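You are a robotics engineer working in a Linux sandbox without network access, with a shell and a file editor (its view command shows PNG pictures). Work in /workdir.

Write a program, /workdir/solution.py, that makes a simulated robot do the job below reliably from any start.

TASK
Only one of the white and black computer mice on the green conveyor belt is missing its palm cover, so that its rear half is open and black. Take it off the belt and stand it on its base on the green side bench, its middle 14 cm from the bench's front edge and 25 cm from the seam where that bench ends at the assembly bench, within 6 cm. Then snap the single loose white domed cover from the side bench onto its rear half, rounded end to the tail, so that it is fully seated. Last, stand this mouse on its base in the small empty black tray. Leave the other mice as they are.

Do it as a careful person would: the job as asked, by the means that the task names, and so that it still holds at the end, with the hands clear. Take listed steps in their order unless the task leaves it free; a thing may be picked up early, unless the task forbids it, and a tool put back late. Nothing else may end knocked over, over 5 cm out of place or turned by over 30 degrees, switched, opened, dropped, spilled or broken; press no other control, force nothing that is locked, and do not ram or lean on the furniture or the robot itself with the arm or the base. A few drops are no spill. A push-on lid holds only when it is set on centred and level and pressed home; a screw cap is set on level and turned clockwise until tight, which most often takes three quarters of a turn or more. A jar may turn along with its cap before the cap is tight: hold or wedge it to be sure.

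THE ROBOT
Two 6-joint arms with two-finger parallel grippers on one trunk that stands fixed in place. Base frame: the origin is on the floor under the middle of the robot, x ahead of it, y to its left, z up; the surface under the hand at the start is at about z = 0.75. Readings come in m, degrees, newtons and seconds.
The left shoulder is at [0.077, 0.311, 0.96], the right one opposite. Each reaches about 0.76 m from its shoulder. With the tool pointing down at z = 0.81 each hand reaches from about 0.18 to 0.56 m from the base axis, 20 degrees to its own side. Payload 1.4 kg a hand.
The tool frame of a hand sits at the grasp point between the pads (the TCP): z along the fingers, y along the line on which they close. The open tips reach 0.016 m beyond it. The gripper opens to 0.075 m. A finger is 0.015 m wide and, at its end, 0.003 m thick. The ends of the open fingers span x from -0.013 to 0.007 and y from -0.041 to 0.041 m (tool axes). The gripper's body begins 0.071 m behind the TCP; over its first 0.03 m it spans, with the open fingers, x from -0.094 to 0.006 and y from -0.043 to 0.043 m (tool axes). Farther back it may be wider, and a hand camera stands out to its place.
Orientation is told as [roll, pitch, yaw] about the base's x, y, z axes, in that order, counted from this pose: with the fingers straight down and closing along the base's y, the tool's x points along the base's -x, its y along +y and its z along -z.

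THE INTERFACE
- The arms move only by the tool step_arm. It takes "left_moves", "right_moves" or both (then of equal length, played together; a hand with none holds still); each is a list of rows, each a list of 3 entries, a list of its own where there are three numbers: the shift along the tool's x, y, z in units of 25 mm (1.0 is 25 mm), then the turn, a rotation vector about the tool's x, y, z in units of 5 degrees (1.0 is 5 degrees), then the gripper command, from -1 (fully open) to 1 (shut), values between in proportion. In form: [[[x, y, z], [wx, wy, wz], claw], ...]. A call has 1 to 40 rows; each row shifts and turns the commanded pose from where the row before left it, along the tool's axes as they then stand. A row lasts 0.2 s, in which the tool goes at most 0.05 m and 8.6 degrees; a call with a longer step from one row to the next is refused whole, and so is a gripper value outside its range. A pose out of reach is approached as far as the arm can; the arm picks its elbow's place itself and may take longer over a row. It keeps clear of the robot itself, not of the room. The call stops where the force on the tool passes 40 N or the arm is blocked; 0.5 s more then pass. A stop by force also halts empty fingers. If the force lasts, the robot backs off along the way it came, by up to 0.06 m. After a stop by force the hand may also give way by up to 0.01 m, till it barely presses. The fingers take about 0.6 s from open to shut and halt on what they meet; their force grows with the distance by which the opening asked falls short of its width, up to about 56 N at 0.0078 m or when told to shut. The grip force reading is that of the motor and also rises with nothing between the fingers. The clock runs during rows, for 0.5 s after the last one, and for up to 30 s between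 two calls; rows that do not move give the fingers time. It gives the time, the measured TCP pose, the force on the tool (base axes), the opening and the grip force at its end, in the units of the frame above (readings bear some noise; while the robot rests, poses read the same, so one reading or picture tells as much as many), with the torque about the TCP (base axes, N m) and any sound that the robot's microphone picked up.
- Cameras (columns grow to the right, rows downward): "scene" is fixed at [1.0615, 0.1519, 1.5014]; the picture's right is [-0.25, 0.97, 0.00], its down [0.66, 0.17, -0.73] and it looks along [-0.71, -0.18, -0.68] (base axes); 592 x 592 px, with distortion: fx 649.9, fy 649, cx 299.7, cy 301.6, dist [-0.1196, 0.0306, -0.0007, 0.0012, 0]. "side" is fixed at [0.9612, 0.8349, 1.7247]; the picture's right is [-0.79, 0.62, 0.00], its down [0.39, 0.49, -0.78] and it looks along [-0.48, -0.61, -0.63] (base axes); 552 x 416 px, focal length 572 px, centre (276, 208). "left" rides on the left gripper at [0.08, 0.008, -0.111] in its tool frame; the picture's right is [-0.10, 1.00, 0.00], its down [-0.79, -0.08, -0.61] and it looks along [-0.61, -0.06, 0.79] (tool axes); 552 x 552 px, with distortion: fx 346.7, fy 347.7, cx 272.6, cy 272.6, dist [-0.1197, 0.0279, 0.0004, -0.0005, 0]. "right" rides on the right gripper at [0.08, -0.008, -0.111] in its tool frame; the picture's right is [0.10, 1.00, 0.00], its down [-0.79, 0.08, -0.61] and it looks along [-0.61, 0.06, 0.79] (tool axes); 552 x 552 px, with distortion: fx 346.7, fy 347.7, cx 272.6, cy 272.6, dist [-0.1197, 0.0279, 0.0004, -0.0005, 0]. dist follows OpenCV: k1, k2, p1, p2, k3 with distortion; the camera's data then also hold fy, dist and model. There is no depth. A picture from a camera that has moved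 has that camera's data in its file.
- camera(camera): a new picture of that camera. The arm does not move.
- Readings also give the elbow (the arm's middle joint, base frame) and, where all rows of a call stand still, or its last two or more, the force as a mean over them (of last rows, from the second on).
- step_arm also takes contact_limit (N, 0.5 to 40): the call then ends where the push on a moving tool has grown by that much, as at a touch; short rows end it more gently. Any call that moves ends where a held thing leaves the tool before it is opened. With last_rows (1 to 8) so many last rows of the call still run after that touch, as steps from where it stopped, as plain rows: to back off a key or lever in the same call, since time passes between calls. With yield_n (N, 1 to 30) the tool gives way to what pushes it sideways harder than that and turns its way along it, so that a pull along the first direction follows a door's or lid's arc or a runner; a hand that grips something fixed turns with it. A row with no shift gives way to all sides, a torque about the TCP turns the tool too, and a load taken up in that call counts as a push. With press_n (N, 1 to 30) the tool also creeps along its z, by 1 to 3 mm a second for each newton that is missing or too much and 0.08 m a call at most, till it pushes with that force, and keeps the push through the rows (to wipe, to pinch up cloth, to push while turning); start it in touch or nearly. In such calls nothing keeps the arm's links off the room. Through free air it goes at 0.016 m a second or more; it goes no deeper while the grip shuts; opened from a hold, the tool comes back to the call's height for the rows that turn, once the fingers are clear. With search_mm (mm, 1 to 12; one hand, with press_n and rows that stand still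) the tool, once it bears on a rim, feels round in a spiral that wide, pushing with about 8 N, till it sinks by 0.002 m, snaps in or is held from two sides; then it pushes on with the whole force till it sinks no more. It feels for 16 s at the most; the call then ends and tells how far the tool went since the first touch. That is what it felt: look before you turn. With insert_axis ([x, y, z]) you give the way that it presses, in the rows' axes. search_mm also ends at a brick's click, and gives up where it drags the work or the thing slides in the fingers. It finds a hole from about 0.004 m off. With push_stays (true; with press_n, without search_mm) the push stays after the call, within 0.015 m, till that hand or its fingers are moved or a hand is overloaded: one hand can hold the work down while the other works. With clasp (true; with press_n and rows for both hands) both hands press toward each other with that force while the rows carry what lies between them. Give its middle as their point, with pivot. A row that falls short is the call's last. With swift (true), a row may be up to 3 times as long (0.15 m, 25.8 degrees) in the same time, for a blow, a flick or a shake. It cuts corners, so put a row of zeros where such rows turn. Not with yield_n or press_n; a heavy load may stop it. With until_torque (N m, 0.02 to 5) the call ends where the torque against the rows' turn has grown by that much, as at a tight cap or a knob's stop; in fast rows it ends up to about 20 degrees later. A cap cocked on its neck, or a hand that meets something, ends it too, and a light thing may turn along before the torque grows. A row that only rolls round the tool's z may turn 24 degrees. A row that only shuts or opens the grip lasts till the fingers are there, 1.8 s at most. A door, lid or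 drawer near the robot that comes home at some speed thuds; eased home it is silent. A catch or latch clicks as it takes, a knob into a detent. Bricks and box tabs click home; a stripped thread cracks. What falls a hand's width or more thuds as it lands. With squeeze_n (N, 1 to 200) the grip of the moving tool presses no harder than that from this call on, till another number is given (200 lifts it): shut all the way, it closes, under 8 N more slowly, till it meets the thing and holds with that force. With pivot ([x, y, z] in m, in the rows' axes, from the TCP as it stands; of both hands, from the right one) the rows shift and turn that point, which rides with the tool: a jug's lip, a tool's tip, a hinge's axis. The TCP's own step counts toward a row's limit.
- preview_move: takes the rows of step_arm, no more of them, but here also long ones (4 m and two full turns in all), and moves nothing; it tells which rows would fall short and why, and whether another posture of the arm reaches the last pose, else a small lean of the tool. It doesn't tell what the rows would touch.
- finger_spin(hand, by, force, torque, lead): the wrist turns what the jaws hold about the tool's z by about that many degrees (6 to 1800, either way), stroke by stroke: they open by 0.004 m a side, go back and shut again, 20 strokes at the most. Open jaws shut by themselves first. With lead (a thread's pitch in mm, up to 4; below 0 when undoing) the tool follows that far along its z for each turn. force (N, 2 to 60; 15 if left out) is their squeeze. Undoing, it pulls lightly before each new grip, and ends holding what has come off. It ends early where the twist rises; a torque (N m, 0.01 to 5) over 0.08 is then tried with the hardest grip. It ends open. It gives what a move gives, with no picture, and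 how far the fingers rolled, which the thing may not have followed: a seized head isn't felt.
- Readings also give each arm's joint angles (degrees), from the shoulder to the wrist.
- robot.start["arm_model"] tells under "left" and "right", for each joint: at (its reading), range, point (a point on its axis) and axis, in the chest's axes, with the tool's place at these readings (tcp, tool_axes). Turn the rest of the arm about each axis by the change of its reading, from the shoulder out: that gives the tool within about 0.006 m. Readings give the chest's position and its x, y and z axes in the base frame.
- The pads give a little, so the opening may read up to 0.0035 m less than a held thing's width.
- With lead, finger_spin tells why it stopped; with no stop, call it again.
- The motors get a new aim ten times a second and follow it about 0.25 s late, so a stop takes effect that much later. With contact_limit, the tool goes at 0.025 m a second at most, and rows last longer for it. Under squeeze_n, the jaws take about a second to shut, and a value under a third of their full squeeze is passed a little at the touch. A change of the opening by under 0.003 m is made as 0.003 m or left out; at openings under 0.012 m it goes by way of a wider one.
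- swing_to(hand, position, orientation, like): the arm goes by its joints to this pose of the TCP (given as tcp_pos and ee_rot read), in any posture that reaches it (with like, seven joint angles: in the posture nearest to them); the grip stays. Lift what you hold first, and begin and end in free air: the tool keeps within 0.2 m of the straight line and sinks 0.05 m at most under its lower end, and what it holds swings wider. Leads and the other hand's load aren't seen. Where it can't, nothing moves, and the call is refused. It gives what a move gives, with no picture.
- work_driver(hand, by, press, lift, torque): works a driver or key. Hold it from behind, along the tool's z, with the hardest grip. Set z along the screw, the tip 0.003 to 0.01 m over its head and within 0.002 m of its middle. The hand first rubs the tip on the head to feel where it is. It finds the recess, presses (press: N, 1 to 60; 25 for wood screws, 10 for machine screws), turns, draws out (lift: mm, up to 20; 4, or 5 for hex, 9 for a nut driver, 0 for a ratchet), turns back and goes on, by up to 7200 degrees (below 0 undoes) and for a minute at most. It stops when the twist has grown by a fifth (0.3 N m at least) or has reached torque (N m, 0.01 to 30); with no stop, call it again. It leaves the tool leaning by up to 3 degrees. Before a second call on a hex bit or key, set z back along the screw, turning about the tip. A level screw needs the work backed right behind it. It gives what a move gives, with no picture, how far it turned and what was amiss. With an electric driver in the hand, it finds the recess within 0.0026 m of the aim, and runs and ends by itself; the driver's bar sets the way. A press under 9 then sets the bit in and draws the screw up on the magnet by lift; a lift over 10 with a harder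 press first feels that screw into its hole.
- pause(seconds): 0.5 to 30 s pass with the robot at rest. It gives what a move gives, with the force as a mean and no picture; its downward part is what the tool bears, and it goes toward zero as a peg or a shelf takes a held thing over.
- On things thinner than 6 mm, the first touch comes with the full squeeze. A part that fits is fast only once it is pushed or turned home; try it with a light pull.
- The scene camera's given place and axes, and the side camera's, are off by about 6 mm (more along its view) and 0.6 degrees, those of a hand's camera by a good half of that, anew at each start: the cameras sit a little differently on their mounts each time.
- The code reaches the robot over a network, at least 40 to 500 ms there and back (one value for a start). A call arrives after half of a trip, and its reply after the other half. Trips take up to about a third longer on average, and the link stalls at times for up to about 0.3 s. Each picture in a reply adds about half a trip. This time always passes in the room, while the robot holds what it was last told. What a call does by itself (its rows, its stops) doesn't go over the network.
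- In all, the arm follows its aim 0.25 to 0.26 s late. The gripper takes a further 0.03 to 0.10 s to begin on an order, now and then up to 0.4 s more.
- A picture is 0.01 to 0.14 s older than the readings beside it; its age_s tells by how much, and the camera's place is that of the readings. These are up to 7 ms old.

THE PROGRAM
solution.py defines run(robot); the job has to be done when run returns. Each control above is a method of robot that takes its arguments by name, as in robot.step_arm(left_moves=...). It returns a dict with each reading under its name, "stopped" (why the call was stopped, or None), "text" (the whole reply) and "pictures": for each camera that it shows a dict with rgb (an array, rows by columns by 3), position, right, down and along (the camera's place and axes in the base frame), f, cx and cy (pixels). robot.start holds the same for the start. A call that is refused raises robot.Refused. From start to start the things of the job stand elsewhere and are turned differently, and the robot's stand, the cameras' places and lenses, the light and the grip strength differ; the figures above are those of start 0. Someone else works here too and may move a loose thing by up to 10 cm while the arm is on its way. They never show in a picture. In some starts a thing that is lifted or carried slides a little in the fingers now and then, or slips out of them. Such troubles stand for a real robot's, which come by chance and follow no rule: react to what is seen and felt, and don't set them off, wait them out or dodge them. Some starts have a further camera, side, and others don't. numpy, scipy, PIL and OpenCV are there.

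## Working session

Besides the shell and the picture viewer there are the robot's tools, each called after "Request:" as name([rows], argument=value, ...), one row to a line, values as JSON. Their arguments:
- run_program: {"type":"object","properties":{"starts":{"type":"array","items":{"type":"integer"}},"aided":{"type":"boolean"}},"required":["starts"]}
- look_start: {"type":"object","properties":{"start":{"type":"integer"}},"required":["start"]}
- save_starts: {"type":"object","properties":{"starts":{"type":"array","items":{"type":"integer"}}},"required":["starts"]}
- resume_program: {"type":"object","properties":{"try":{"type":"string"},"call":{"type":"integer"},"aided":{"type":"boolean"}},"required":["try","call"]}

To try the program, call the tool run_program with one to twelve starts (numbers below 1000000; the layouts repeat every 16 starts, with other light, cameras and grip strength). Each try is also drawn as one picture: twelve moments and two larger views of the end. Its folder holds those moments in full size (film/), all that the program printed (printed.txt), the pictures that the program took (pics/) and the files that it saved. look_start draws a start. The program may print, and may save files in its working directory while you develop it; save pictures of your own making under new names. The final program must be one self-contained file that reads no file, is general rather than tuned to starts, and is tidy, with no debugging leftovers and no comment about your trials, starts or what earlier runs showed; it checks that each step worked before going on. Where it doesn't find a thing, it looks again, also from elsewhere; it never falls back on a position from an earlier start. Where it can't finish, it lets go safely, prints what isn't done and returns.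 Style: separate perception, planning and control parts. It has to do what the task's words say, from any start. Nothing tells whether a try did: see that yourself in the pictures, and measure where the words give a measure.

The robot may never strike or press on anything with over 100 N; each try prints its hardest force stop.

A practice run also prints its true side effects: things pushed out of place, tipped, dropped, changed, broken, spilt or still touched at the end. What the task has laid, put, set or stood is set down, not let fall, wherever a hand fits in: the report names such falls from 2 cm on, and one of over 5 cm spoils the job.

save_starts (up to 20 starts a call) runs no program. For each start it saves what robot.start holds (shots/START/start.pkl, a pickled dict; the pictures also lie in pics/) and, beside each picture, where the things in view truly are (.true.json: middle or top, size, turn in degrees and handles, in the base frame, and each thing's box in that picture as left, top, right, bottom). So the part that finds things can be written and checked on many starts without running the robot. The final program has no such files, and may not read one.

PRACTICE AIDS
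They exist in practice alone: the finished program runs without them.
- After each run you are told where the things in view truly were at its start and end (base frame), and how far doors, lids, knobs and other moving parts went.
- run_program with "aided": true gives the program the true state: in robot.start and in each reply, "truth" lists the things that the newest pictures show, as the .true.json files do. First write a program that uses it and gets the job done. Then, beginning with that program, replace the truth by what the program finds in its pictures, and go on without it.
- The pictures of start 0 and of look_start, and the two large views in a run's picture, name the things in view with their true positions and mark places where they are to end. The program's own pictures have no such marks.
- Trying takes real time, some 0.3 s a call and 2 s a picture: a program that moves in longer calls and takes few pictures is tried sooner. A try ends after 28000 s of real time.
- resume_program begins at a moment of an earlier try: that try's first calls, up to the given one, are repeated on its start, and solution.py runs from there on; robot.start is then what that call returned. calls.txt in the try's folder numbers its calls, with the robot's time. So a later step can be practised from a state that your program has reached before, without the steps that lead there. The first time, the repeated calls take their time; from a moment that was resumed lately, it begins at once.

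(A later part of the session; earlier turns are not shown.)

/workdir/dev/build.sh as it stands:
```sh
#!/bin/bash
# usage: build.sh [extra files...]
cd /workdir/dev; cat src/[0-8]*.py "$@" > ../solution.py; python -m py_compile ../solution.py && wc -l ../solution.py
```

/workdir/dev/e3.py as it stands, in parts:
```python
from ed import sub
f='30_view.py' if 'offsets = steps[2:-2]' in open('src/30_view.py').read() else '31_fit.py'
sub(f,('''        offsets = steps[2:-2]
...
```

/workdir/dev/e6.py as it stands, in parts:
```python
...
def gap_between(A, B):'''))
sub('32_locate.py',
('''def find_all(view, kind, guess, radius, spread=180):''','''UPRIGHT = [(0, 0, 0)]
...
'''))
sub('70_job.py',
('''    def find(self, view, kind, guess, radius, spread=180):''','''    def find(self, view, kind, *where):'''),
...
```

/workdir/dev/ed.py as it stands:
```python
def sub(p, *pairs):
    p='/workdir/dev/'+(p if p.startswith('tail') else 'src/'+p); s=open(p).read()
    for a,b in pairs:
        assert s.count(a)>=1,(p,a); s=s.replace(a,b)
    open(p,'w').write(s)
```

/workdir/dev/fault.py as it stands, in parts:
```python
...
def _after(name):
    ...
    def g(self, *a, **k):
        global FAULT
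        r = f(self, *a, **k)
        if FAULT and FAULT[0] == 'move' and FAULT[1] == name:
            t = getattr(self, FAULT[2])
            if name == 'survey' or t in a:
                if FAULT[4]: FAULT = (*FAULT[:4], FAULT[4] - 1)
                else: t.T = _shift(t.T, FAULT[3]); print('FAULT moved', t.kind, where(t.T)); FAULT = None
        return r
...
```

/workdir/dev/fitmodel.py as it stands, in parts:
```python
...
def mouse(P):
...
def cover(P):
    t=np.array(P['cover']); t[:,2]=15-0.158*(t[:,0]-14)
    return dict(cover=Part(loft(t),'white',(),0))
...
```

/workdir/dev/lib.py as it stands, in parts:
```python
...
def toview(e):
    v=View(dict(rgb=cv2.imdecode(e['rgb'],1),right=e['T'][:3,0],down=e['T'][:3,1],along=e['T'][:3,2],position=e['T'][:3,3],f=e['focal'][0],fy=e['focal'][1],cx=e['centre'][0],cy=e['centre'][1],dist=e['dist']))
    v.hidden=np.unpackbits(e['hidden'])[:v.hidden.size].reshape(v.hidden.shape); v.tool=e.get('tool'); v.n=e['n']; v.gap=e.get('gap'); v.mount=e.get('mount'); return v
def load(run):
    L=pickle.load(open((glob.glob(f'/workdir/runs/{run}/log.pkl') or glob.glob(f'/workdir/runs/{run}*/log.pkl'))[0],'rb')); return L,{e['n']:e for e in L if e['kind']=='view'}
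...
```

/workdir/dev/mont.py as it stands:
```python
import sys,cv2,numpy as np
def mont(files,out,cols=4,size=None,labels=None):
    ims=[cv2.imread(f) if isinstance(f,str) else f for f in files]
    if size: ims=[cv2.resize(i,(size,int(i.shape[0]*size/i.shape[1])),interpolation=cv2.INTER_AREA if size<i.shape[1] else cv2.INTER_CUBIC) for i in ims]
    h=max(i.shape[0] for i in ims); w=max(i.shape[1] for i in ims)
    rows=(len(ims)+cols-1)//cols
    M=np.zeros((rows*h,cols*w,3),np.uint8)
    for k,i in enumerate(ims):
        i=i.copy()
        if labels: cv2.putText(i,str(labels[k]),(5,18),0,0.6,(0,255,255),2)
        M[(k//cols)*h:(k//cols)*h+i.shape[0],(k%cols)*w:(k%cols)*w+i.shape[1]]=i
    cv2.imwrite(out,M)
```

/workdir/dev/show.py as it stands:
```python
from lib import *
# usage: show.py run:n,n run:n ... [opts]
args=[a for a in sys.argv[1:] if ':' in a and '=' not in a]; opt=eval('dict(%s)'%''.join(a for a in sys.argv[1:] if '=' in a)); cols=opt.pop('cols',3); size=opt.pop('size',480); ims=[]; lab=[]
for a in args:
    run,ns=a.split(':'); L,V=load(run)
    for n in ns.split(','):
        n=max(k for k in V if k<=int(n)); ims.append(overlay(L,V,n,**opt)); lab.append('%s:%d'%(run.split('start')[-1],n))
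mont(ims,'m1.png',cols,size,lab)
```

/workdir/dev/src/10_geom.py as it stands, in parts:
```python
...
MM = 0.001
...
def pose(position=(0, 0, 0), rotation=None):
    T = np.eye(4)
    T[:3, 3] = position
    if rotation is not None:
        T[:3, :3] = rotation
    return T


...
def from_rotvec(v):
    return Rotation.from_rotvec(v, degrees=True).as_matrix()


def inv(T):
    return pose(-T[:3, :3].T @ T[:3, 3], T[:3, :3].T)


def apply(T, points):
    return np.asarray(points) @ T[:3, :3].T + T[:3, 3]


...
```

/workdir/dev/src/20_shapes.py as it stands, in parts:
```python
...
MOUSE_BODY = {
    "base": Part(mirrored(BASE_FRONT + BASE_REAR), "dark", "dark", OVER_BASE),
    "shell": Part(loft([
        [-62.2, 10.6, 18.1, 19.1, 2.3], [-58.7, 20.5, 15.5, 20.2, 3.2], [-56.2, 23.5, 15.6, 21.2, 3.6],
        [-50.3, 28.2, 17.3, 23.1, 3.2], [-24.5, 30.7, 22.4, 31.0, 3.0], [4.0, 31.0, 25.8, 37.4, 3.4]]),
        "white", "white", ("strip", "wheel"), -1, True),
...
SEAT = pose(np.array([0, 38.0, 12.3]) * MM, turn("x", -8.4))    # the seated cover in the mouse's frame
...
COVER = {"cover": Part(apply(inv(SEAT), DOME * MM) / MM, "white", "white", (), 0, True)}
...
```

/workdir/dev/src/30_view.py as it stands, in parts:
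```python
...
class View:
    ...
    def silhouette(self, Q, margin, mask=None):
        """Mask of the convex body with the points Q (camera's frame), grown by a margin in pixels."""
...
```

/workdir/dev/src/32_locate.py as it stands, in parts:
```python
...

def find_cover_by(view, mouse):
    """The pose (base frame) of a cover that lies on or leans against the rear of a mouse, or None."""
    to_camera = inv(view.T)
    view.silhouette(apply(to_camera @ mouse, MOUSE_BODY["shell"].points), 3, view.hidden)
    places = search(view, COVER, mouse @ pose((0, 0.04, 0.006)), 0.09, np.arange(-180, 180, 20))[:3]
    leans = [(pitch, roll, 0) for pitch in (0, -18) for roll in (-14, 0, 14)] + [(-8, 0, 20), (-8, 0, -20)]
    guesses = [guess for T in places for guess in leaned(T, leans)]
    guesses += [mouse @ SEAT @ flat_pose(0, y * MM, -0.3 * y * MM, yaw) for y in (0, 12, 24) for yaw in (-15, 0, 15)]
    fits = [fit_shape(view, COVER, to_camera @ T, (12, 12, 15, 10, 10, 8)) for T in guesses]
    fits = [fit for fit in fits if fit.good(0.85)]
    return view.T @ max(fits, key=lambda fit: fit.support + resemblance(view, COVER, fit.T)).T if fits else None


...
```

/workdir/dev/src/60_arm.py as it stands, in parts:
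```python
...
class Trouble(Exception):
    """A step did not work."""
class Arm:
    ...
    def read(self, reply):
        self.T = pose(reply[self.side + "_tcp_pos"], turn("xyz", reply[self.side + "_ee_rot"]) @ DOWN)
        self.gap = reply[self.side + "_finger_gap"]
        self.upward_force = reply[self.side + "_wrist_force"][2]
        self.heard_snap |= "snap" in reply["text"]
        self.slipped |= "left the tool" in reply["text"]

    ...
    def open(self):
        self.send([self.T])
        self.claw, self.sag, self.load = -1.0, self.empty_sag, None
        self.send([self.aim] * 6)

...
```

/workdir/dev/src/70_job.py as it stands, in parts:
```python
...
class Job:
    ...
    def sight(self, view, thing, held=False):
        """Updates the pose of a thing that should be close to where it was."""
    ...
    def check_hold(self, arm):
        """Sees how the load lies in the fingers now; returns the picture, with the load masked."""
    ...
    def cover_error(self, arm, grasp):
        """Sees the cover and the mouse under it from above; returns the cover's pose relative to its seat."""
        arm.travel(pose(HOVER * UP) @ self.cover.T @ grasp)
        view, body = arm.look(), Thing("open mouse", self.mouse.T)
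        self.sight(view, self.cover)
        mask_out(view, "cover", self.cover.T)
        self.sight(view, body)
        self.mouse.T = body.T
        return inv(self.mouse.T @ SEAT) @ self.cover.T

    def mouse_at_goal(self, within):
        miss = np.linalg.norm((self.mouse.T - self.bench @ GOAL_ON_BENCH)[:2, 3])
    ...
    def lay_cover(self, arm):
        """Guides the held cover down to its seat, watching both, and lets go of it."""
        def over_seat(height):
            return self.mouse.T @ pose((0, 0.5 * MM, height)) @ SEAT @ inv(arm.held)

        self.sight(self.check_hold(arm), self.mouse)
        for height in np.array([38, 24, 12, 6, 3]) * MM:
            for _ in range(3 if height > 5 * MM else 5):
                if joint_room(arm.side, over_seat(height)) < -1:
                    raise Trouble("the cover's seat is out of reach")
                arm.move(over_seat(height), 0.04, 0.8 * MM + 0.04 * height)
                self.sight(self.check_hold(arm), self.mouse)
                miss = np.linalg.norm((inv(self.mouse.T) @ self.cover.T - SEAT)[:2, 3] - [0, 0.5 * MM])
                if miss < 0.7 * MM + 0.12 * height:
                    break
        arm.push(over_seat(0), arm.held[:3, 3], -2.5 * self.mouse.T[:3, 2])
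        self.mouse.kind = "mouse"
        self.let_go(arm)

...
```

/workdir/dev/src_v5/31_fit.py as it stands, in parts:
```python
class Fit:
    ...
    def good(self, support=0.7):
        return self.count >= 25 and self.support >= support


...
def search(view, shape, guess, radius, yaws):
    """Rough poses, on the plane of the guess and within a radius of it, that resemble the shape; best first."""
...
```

```bash
cd /workdir/dev; sed -i "s/name == 'survey' or t in a:/name == 'survey' or any(t is x for x in a):/" fault.py; for s in 0 4; do grep -E "FAULT|TROUBLE|   !|^#|plan|^error" ../runs/032_start$s/out.txt | cut -c1-190 | grep -v "heard: snap" | head -32; done;  grep -vE "^\s+[.?]" ../runs/032_start2/out.txt | sed -n '/FAULT dropped/,$p' | cut -c1-200 | head -50
```

```text
FAULT /workdir/runs/032_start0 ('move', 'survey', 'mouse', (-30, 90, 20), 0)
# 0 t=0 survey
FAULT moved open mouse (565 259 750 h173 l0)
# 3 t=7 stand_on_bench
  plan 3 open mouse (565 259 750 h173 l0) None
  plan 9 open mouse (588 175 754 h154 l1) left y23 h-89 t16 -> (360 87 750 h149 l0) z22  room 40
   ! 25 step_arm ['stopped in row 6 (left hand): the held thing left the tool; the commanded pose is now the measured one']
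   TROUBLE 25 the left arm was stopped ['stand_on_bench', 'fetch', 'move', 'move']
# 25 t=79 recover
# 28 t=84 survey
# 31 t=89 stand_on_bench
  plan 31 open mouse (539 153 749 h158 l0) left y28 h-89 t8 -> (360 87 750 h149 l0) z22  room 39
  plan 37 open mouse (531 156 755 h158 l2) left y35 h-89 t0 -> (360 87 750 h149 l0) z22  room 29
# 67 t=160 bring_cover
  plan 67 cover (354 -73 749 h-2 l0) right y24 h89 t0 -> (330 109 763 h149 l10) z50  room 51
  plan 72 cover (338 -61 750 h1 l0) right y24 h89 t0 -> (321 121 767 h150 l8) z50  room 36
# 72 t=175 rehearse
  plan 78 cover (342 -60 746 h1 l2) right y24 h89 t0 -> (327 123 767 h151 l7) z50  room 40
# 91 t=214 lay_cover
# 119 t=247 seat_cover
error 121 [-0.1  0.   0.9  0.2 -0.1  0.1] True
# 121 t=248 press
error 135 [ 0.2  0.1 -0.1  0.1 -0.4 -0.1] True
# 135 t=271 stand_in_tray
  plan 135 mouse (361 104 753 h151 l1) right y20 h89 t0 -> (328 -282 752 h109 l0) z36  room 26
  plan 138 mouse (361 102 753 h151 l1) right y20 h89 t0 -> (328 -282 752 h109 l0) z36  room 27
# 138 t=276 rehearse
  plan 144 mouse (361 102 753 h151 l1) right y20 h89 t0 -> (320 -273 756 h111 l1) z36  room 27
FAULT /workdir/runs/032_start4 ('move', 'rehearse', 'mouse', (40, 60, 20), 0)
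# 0 t=0 survey
# 3 t=7 stand_on_bench
  plan 3 open mouse (582 193 750 h16 l0) left y25 h89 t24 -> (346 132 750 h-45 l0) z22  room 34
  plan 6 open mouse (573 197 752 h18 l1) left y25 h89 t24 -> (346 132 750 h-45 l0) z22  room 39
# 40 t=103 bring_cover
  plan 40 cover (346 -26 749 h-1 l0) left y24 h89 t0 -> (373 104 762 h-44 l8) z50  room 44
  plan 44 cover (335 -21 748 h2 l0) left y24 h89 t0 -> (367 104 760 h-44 l8) z50  room 36
# 44 t=113 rehearse
FAULT moved open mouse (385 191 750 h-24 l1)
  plan 53 cover (335 -20 749 h1 l1) left y24 h89 t0 -> (420 176 763 h-24 l8) z50  room 36
# 68 t=161 lay_cover
   TROUBLE 69 the open mouse is not where it was ['lay_cover', 'sight']
   TROUBLE 69 the open mouse is not where it was ['bring_cover', 'g', 'lay_cover', 'sight']
# 69 t=161 recover
# 91 t=197 survey
# 94 t=207 examine
# 97 t=229 seat_cover
error 100 [-0.  -1.1 -2.5 -1.6 -0.7 -0.3] True
# 100 t=235 press
error 117 [ 0.5 -0.1 -1.6  0.3 -0.6 -0.5] True
# 117 t=265 seat_cover
error 119 [-0.2 -0.4 -2.7 -0.9 -0.4  0.2] True
# 119 t=268 press
error 134 [ 0.4 -0.2 -1.3  0.6 -0.8 -0.4] True
# 134 t=295 seat_cover
error 136 [-0.2 -0.3 -3.  -1.  -0.6  0.1] False
# 136 t=298 examine
# 154 t=325 lay_cover
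   ! 194 step_arm ['heard: thud']
# 196 t=387 seat_cover
   TROUBLE 199 the cover is not where it was ['seat_cover', 'cover_error', 'cover_error', 'sight']
FAULT dropped mouse (276 -256 786 h-98 l3)
   TROUBLE 143 injected drop ['stand_in_tray', 'fetch', 'move']
Looking again, because injected drop
# 143 t=289 recover
# 146 t=294 survey
# 153 t=343 stand_in_tray
in tray [ -32.    30.6    8.3    8.2   13.6 -163.3] False
  plan 159 mouse (240 -253 763 h-88 l11) None
  plan 165 mouse (239 -256 761 h-88 l10) None
  plan 178 mouse (248 -269 770 h-84 l5) left y-40 h89 t24 -> (371 -49 750 h-60 l0) z22 RELAY room 8
   TROUBLE 193 the hand does not get to the mouse ['stand_in_tray', 'fetch', 'pick', 'descend']
Looking again, because the hand does not get to the mouse
# 193 t=432 recover
# 193 t=432 survey
# 200 t=482 stand_in_tray
in tray [ -33.7   32.8   12.4    6.3   13.7 -163.6] False
  plan 206 mouse (240 -253 763 h-88 l11) right y-45 h89 t16 -> (263 -292 751 h76 l7) z22  room 10
  plan 209 mouse (238 -255 760 h-88 l10) None
  plan 213 mouse (244 -269 769 h-85 l6) None
   TROUBLE 213 no hand can take the mouse ['stand_in_tray', 'fetch']
Looking again, because no hand can take the mouse
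# 213 t=522 recover
# 213 t=522 survey
# 220 t=572 stand_in_tray
in tray [ -32.    30.6    8.3    8.2   13.7 -163.3] False
  plan 226 mouse (239 -252 763 h-88 l11) None
  plan 232 mouse (238 -256 760 h-88 l10) None
   ! 243 step_arm ["left hand out of reach, approached as far as the arm can: row 4 (row 4: the arm would meet the robot's body; short by 0.003 m and 1.0 degrees)"]
   TROUBLE 243 the left arm was stopped ['stand_in_tray', 'fetch', 'g', 'inspect', 'look_at', 'travel', 'move', 'move']
Looking again, because the left arm was stopped
# 243 t=638 recover
# 243 t=638 survey
# 249 t=679 stand_in_tray
in tray [ -31.9   30.7    8.4    8.2   13.5 -163.5] False
  plan 255 mouse (239 -253 764 h-88 l11) None
  plan 261 mouse (238 -256 761 h-88 l10) None
  plan 274 mouse (247 -269 771 h-85 l5) None
   TROUBLE 274 no hand can take the mouse ['stand_in_tray', 'fetch']
Looking again, because no hand can take the mouse
# 274 t=749 recover
# 274 t=749 survey
# 281 t=802 stand_in_tray
in tray [ -32.    30.7    8.4    8.1   13.6 -163.4] False
  plan 287 mouse (240 -253 763 h-88 l11) None
  plan 293 mouse (239 -257 761 h-88 l10) None
   ! 304 step_arm ["left hand out of reach, approached as far as the arm can: row 5 (row 5: the arm would meet the robot's body; short by 0.013 m and 3.0 degrees)"]
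   TROUBLE 304 the left arm was stopped ['stand_in_tray', 'fetch', 'g', 'inspect', 'look_at', 'travel', 'move', 'move']
Looking again, because the left arm was stopped
# 304 t=870 recover
# 304 t=870 survey
```

```bash
cd /workdir/dev; sed -n '/TROUBLE 69/,/^# 199/p' ../runs/032_start4/out.txt | cut -c1-150 | head -120; python show.py 032_start4:69,93,96,99,118,153,192,198 400
```

```text
   TROUBLE 69 the open mouse is not where it was ['lay_cover', 'sight']
   TROUBLE 69 the open mouse is not where it was ['bring_cover', 'g', 'lay_cover', 'sight']
Looking again, because the open mouse is not where it was
# 69 t=161 recover
lowered 88 expected 50 went 48 F [2.1, 2.2, 3.2, 4.1, 4.9]
# 91 t=197 survey
    ? 94 mouse 0.52 ['(593 28 750 h-15 l0)'] 6.6s
    ? 94 tray 0.52 ['(296 -308 750 h53 l0)'] 2.8s
    ? 94 open mouse 0.52 ['(357 127 750 h-46 l0)'] 6.5s
# 94 t=207 examine
    ? 97 mouse front 0.045 ['(346 132 750 h-44 l1)'] 0.2s
    ? 97 mouse 0.02 [] 0.3s
cover by 97 [-0.9  0.5 -6.  -3.9  1.1  0.8]
# 97 t=229 seat_cover
      . 100 cover ['0.78/109', '0.75/112'] [ 1.7 -2.4  2.7  1.8 -1.3 -0.7]
      . 100 open mouse ['0.97/158', '0.97/158'] [ 1.  -0.7 -0.2 -0.6  0.5  0.3]
error 100 [-0.  -1.1 -2.5 -1.6 -0.7 -0.3] True
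# 100 t=235 press
      . 104 mouse ['0.74/275', '0.73/275'] [-0.3 -0.2 -2.2 -2.4  0.3 -0.1]
      . 106 mouse ['0.69/270', '0.67/263'] [ 0.1 -1.2 -0.1 -0.4  0.5  0.1]
      . 108 mouse ['0.68/289', '0.68/288'] [-1.1 -0.1 -1.9 -1.9  0.7  0.4]
      . 110 mouse ['0.68/281', '0.68/284'] [ 0.3 -1.1  0.8 -0.1  0.  -0.1]
      . 117 cover ['0.81/109', '0.75/112'] [-1.3 -0.4  3.3  3.9 -1.5 -0.5]
      . 117 open mouse ['0.96/186', '0.97/187'] [-1.5  1.1  2.6  3.6 -0.9  0.1]
error 117 [ 0.5 -0.1 -1.6  0.3 -0.6 -0.5] True
# 117 t=265 seat_cover
      . 119 cover ['0.79/108', '0.69/111'] [-0.3  0.9  0.2 -0.3 -0.3  0.4]
      . 119 open mouse ['0.97/153', '0.97/152'] [ 0.4  1.5  0.5  0.9 -0.7 -0.2]
error 119 [-0.2 -0.4 -2.7 -0.9 -0.4  0.2] True
# 119 t=268 press
      . 123 mouse ['0.70/267', '0.70/266'] [ 0.2 -1.1 -1.2 -1.9  0.3 -0. ]
      . 125 mouse ['0.69/279', '0.69/278'] [ 0.5 -0.6 -2.2 -2.4  1.2  0.1]
      . 127 mouse ['0.67/283', '0.68/279'] [ 0.1 -1.2  0.1 -0.3 -0.2  0. ]
      . 134 cover ['0.74/109', '0.69/112'] [-1.2 -0.5  3.8  4.1 -1.5 -0.3]
      . 134 open mouse ['0.97/177', '0.97/179'] [-1.3  1.2  2.8  3.5 -0.8  0.2]
error 134 [ 0.4 -0.2 -1.3  0.6 -0.8 -0.4] True
# 134 t=295 seat_cover
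      . 136 cover ['0.78/106', '0.67/110'] [ 0.   0.6 -0.1 -0.4 -0.3  0. ]
      . 136 open mouse ['0.97/149', '0.97/149'] [ 0.6  1.1  0.7  1.2 -0.5 -0.3]
error 136 [-0.2 -0.3 -3.  -1.  -0.6  0.1] False
# 136 t=298 examine
    ? 139 mouse front 0.045 ['(346 133 750 h-43 l1)'] 0.2s
    ? 139 mouse 0.02 [] 0.2s
cover by 139 [-0.7 -2.6 -3.7 -5.6  4.   1.8]
      . 143 cover ['0.82/112', '0.82/114'] [ 3.9  1.5  0.4  4.1 -2.7 -1.9]
      . 146 cover ['0.61/122', '0.52/125'] [-3.6  1.8 -1.9 -1.2  1.3  1.7]
      . 148 cover ['0.56/124', '0.45/140'] [ 1.3  0.6 -0.7  0.4  0.9  0.3]
      . 150 cover ['0.57/131', '0.47/135'] [-0.5  0.  -0.4 -1.   0.5  0.4]
      . 152 cover ['0.74/103', '0.69/100'] [-0.8 -2.7  1.6 -1.4 -0.   0.5]
      . 154 cover ['0.79/102', '0.76/101', '0.75/103'] [ 0.1 -0.2 -0.2  0.1 -0.   0. ]
# 154 t=325 lay_cover
      . 155 cover ['0.77/102', '0.75/103', '0.76/103'] [ 0.1  0.   0.1  0.  -0.  -0. ]
      . 155 open mouse ['0.26/226', '0.96/196'] [ 2.5  0.  39.5 -0.7  0.4 -0.1]
      . 157 cover ['0.89/101', '0.72/110', '0.84/103'] [ 0.1 -0.1  0.   0.1 -0.   0.1]
      . 157 open mouse ['0.13/225', '0.96/196'] [ 1.5  4.3 37.5  3.6 -3.6 -2.1]
      . 160 cover ['0.90/102', '0.78/104', '0.84/102'] [ 0.1 -0.1  0.   0.1 -0.  -0.2]
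      . 160 open mouse ['0.37/262', '0.95/196'] [ 1.4  1.6 24.9  3.6 -3.8 -2.1]
      . 162 cover ['0.75/104', '0.82/105', '0.61/103'] [ 2.1 -0.5 -0.3  4.5 -2.3 -2.3]
      . 162 open mouse ['0.96/192', '0.96/193'] [ 0.8  3.1 11.5  2.9 -2.8 -2.1]
      . 166 cover ['0.83/105', '0.83/105', '0.83/104'] [-0.2 -0.1  0.   0.1  0.  -0.3]
      . 166 open mouse ['0.28/238', '0.97/194'] [-1.8  3.4 16.6  0.6 -0.7 -0. ]
      . 168 cover ['0.81/105', '0.83/105', '0.78/104'] [ 0.2 -0.  -0.   0.1 -0.   0.2]
      . 168 open mouse ['0.35/240', '0.96/192'] [-0.3  3.9 16.7  0.6 -0.7  0.1]
      . 173 cover ['0.79/104', '0.79/104', '0.59/105'] [ 0.4 -1.6  2.5  0.9 -0.9 -0.9]
      . 173 open mouse ['0.96/191', '0.95/194'] [-0.1  3.2  8.9  0.5 -0.9 -0. ]
      . 175 cover ['0.78/103', '0.77/103', '0.79/104'] [ 0.  -0.3 -0.2  0.1 -0.   0.1]
      . 175 open mouse ['0.96/192', '0.95/192'] [-1.   3.7  7.   0.4  0.2  0.5]
      . 180 cover ['0.75/104', '0.74/103', '0.73/103'] [-0.2  0.1  0.2  0.1  0.  -0.1]
      . 180 open mouse ['0.34/249', '0.95/194'] [-0.3  6.   8.1  1.   0.3  0.6]
      . 183 cover ['0.79/105', '0.76/105', '0.73/103'] [-0.1 -0.   0.1  0.1  0.  -0. ]
      . 183 open mouse ['0.97/191', '0.96/190'] [-0.4  5.3  4.6  0.8  0.3  0.6]
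      . 185 cover ['0.65/103', '0.63/105', '0.63/103'] [-0.   0.   0.1  0.  -0.   0.1]
      . 185 open mouse ['0.95/191', '0.95/191'] [0.2 5.2 4.8 0.8 0.3 0.3]
      . 187 cover ['0.71/104', '0.72/106', '0.68/104'] [-0.  -0.1 -0.1  0.1 -0.  -0. ]
      . 187 open mouse ['0.96/192', '0.95/191'] [-0.1  5.3  4.   0.8  0.3  0.5]
      . 189 cover ['0.67/104', '0.64/107', '0.56/103'] [-0. -0. -0.  0.  0. -0.]
      . 189 open mouse ['0.96/191', '0.96/192'] [-0.6  4.9  4.5  1.   0.4  0.6]
      . 191 cover ['0.64/105', '0.62/111', '0.58/104'] [-0.  -0.1 -0.1  0.1 -0.   0. ]
      . 191 open mouse ['0.95/191', '0.95/192'] [-0.3  4.2  4.2  0.8  0.4  0.7]
   ! 194 step_arm ['heard: thud']
# 196 t=387 seat_cover
      . 199 cover ['0.28/117', '0.33/110'] None
    ? 199 cover 0.04 [] 0.1s
   TROUBLE 199 the cover is not where it was ['seat_cover', 'cover_error', 'cover_error', 'sight']
Looking again, because the cover is not where it was
# 199 t=392 recover
```

View /workdir/dev/m1.png

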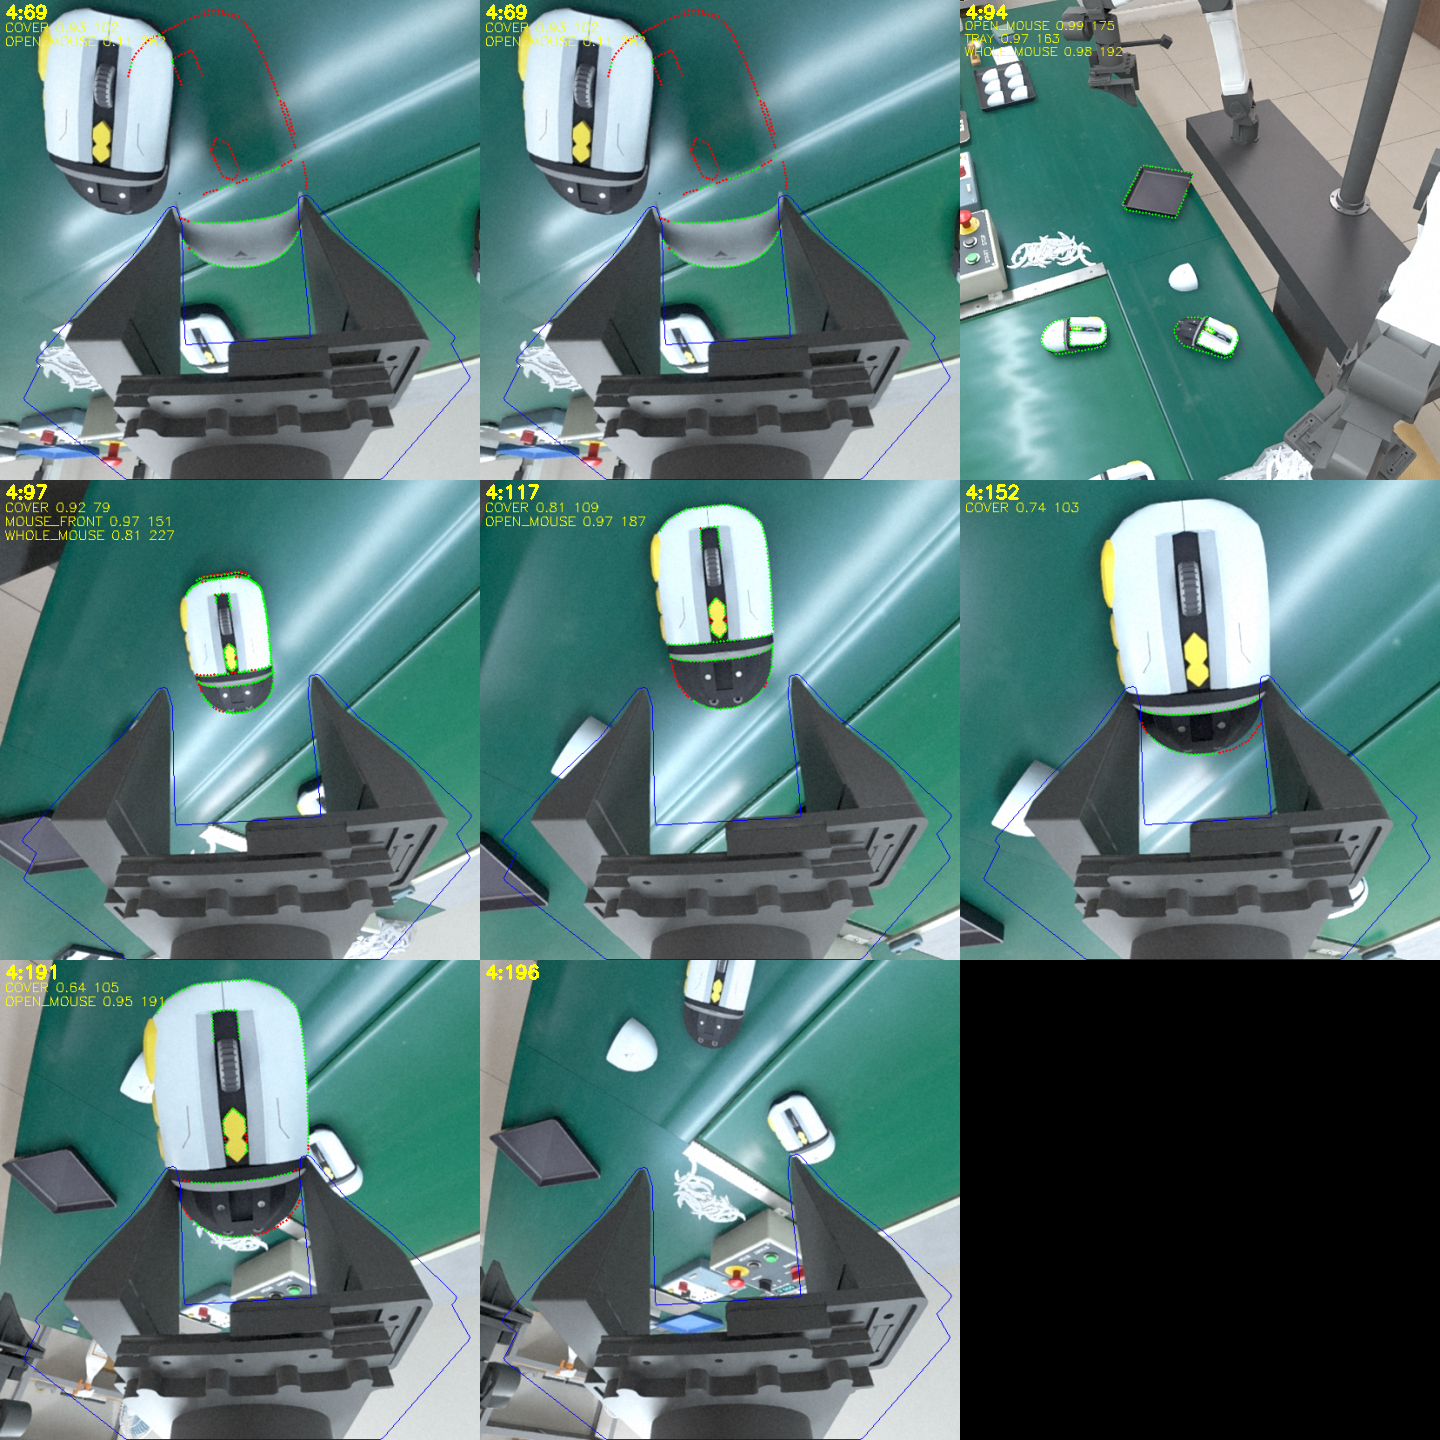

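```bash
cd /workdir/dev; cat > t38.py <<'E'
from lib import *
import re,os
def bright(v,part,T):
    m=(v.silhouette(apply(inv(v.T)@T,part.points),0)>0)&(v.hidden==0)
    return np.percentile(v.channels['white'][m],[50,75]) if m.any() else np.zeros(2)
for run in sorted(glob.glob('/workdir/runs/02[2-9]_*')+glob.glob('/workdir/runs/032_*')):
    if not os.path.exists(run+'/log.pkl'): continue
    L,V=load(os.path.basename(run)); txt=open(run+'/out.txt').read(); o=[]
    for m in re.finditer(r'cover by (\d+) \[([^\]]*)\]',txt):
        n=int(m[1]); v=toview(V[n]); d=np.array(m[2].split(),float)
        F=[e for e in L if e['kind']=='find' and e['n']==n and e['what']=='mouse front' and e['found']][-1]['found'][0]
        C=F@SEAT@pose(d[:3]*MM,from_rotvec(d[3:])); a,b=bright(v,COVER['cover'],C),bright(v,MOUSE_BODY['shell'],F); o.append('X%d %d/%d'%(n,a[0],b[1]))
    for m in re.finditer(r'^error (\d+)',txt,re.M):
        n=int(m[1]); v=toview(V[n]); t={e['what']:e['T'] for e in L if e['kind']=='track' and e['n']==n}
        if t.get('cover') is None or t.get('open mouse') is None: continue
        a,b=bright(v,COVER['cover'],t['cover']),bright(v,MOUSE_BODY['shell'],t['open mouse']); o.append('%.2f'%(a[0]/b[1]))
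    print(os.path.basename(run),*o,end=' | ')
E
python t38.py
```

```text
022_start1005 0.83 0.84 | 022_start123457 0.98 0.98 | 022_start2018 0.81 0.82 | 022_start234570 0.79 0.79 | 022_start3027 0.84 0.85 | 022_start345675 0.85 0.86 0.85 0.86 | 022_start4036 0.94 0.94 | 022_start456796 0.72 0.74 | 022_start5045 0.83 0.83 | 022_start60054 0.85 0.86 | 022_start70071 0.74 0.74 | 022_start80088 0.80 0.80 | 023_start1005 | 023_start30 | 024_start1005 | 024_start30 | 025_start0 0.74 0.73 | 025_start1 0.60 0.70 | 026_start10 | 026_start11 | 026_start12 | 026_start13 | 026_start2 | 026_start3 | 026_start4 | 026_start5 | 026_start6 | 026_start7 | 026_start8 | 026_start9 | 027_start10 X78 173/191 0.76 0.75 | 027_start11 X84 237/243 0.80 0.81 | 027_start12 X104 201/209 0.83 0.80 | 027_start13 X78 190/199 X84 208/219 X118 183/206 0.80 0.83 0.84 0.85 | 027_start2 X72 187/214 X79 198/218 0.81 0.80 0.81 | 027_start4 X79 219/216 X85 217/231 0.92 0.91 0.93 | 027_start6 X76 198/221 X83 194/219 0.80 0.81 0.82 | 027_start8 X78 180/220 X85 171/210 0.82 0.80 0.78 | 028_start0 0.73 0.73 | 028_start1 0.69 0.71 | 028_start14 0.91 0.89 | 028_start15 0.87 0.88 | 028_start17 X102 206/207 1.02 1.03 | 028_start3 0.86 0.90 | 028_start4 X78 233/232 X84 209/221 0.90 0.90 0.92 | 028_start5 0.86 0.86 | 028_start7 0.75 0.75 | 028_start9 0.73 0.74 | 029_start10 0.77 0.75 | 029_start11 0.81 0.82 | 029_start13 0.84 0.85 | 029_start2 0.80 0.81 | 029_start5 0.86 0.87 | 029_start6 0.81 0.83 | 029_start8 0.79 0.79 | 029_start9 0.73 0.75 | 032_start0 0.73 0.73 | 032_start1 0.72 0.71 0.68 0.72 | 032_start2 0.80 0.81 | 032_start3 0.91 0.93 | 032_start4 X97 58/230 X139 66/250 0.18 0.18 0.19 0.18 0.19 0.91 0.92 | 032_start6 | 032_start7 | 032_start8 0.78 0.79 | 
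```

```bash
cd /workdir/dev; python - <<'E'
from ed import sub
sub('32_locate.py' if 'def find_cover_by' in open('src/32_locate.py').read() else '31_fit.py',
('''def find_cover_by(view, mouse):''','''def shows_cover(view, cover, mouse):
    """Whether the picture is white where a cover should be, going by the front shell of the mouse beside it."""
    dome, shell = (view.channels["white"][view.silhouette(apply(inv(view.T) @ T, part.points), 0) > 0]
                   for part, T in ((COVER["cover"], cover), (MOUSE_BODY["shell"], mouse)))
    return len(dome) > 0 and len(shell) > 0 and np.percentile(dome, 65) > 0.45 * np.percentile(shell, 75)


def find_cover_by(view, mouse):'''),
("fits = [fit for fit in fits if fit.good(0.85)]","fits = [fit for fit in fits if fit.good(0.85) and shows_cover(view, view.T @ fit.T, mouse)]"))
sub('70_job.py',
('''        self.mouse.T = body.T
        return inv''','''        self.mouse.T = body.T
        if not shows_cover(view, self.cover.T, self.mouse.T):
            raise Trouble("the cover is not on the mouse")
        return inv'''),
('''        self.sight(self.check_hold(arm), self.mouse)
        for height in np.array([38''','''        def watch():
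            self.sight(self.check_hold(arm), self.mouse)
            if self.mouse.T[2, 3] > stood[2, 3] + 0.02:
                raise Trouble("the mouse hangs on the cover")

        stood = self.mouse.T
        watch()
        for height in np.array([38'''),
('''                self.sight(self.check_hold(arm), self.mouse)
                miss = np.linalg.norm((inv''','''                watch()
                miss = np.linalg.norm((inv'''))
E
sed -i 's/np.percentile(v.channels\[.white.\]\[m\],\[50,75\])/np.percentile(v.channels["white"][m],[65,75])/; s/&(v.hidden==0)//' t38.py; python t38.py | tr '|' '\n' | grep -E "X|0\.[0-6]"
cat > t39.py <<'E'
# spread of the mouse's height while the cover is laid
from lib import *
import re,os
o=[]
for run in sorted(glob.glob('/workdir/runs/02[2-9]_*')+glob.glob('/workdir/runs/032_*')):
    if not os.path.exists(run+'/log.pkl'): continue
    L,V=load(os.path.basename(run)); txt=open(run+'/out.txt').read()
    m=re.search(r'^# (\d+) t=\d+ lay_cover(.|\n)*?^# (\d+)',txt,re.M)
    if not m: continue
    t=[e for e in L if e['kind']=='track' and int(m[1])<e['n']<=int(m[3]) and e['what']=='open mouse' and e['T'] is not None]
    if t: o.append(max(e['T'][2,3] for e in t)-t[0]['guess'][2,3])
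print(np.sort(o)[-8:]/MM)
E
python t39.py
```

```text
 025_start1 0.63 0.78 
 027_start10 X78 189/191 0.81 0.80 
 027_start11 X84 251/243 0.83 0.85 
 027_start12 X104 224/209 0.86 0.84 
 027_start13 X78 215/199 X84 234/219 X118 197/206 0.82 0.87 0.88 0.89 
 027_start2 X72 194/214 X79 205/218 0.85 0.86 0.86 
 027_start4 X79 239/216 X85 247/231 0.95 0.94 0.95 
 027_start6 X76 210/221 X83 208/219 0.83 0.87 0.88 
 027_start8 X78 201/220 X85 193/210 0.87 0.86 0.85 
 028_start17 X102 218/207 1.07 1.11 
 028_start4 X78 251/232 X84 237/221 0.94 0.93 0.96 
 032_start4 X97 69/230 X139 78/250 0.20 0.20 0.21 0.19 0.21 0.95 0.95 
[1.06 1.17 1.49 2.02 2.4  2.47 3.76 4.16]
```

```bash
cd /workdir/dev; cat > faults.py <<'E'
FAULTS = {4: ('move', 'rehearse', 'mouse', (40, 60, 20), 0), 6: ('move', 'rehearse', 'tray', (60, -60, 20), 0), 7: ('move', 'rehearse', 'tray', (-10, 30, 0), 0),
          9: ('move', 'inspect', 'cover', (20, -25, 10), 0), 10: ('move', 'inspect', 'mouse', (-40, 50, 25), 2), 12: ('move', 'survey', 'tray', (70, -70, 25), 0)}
E
./build.sh tail.py fault.py faults.py
```

```text
1707 ../solution.py
```

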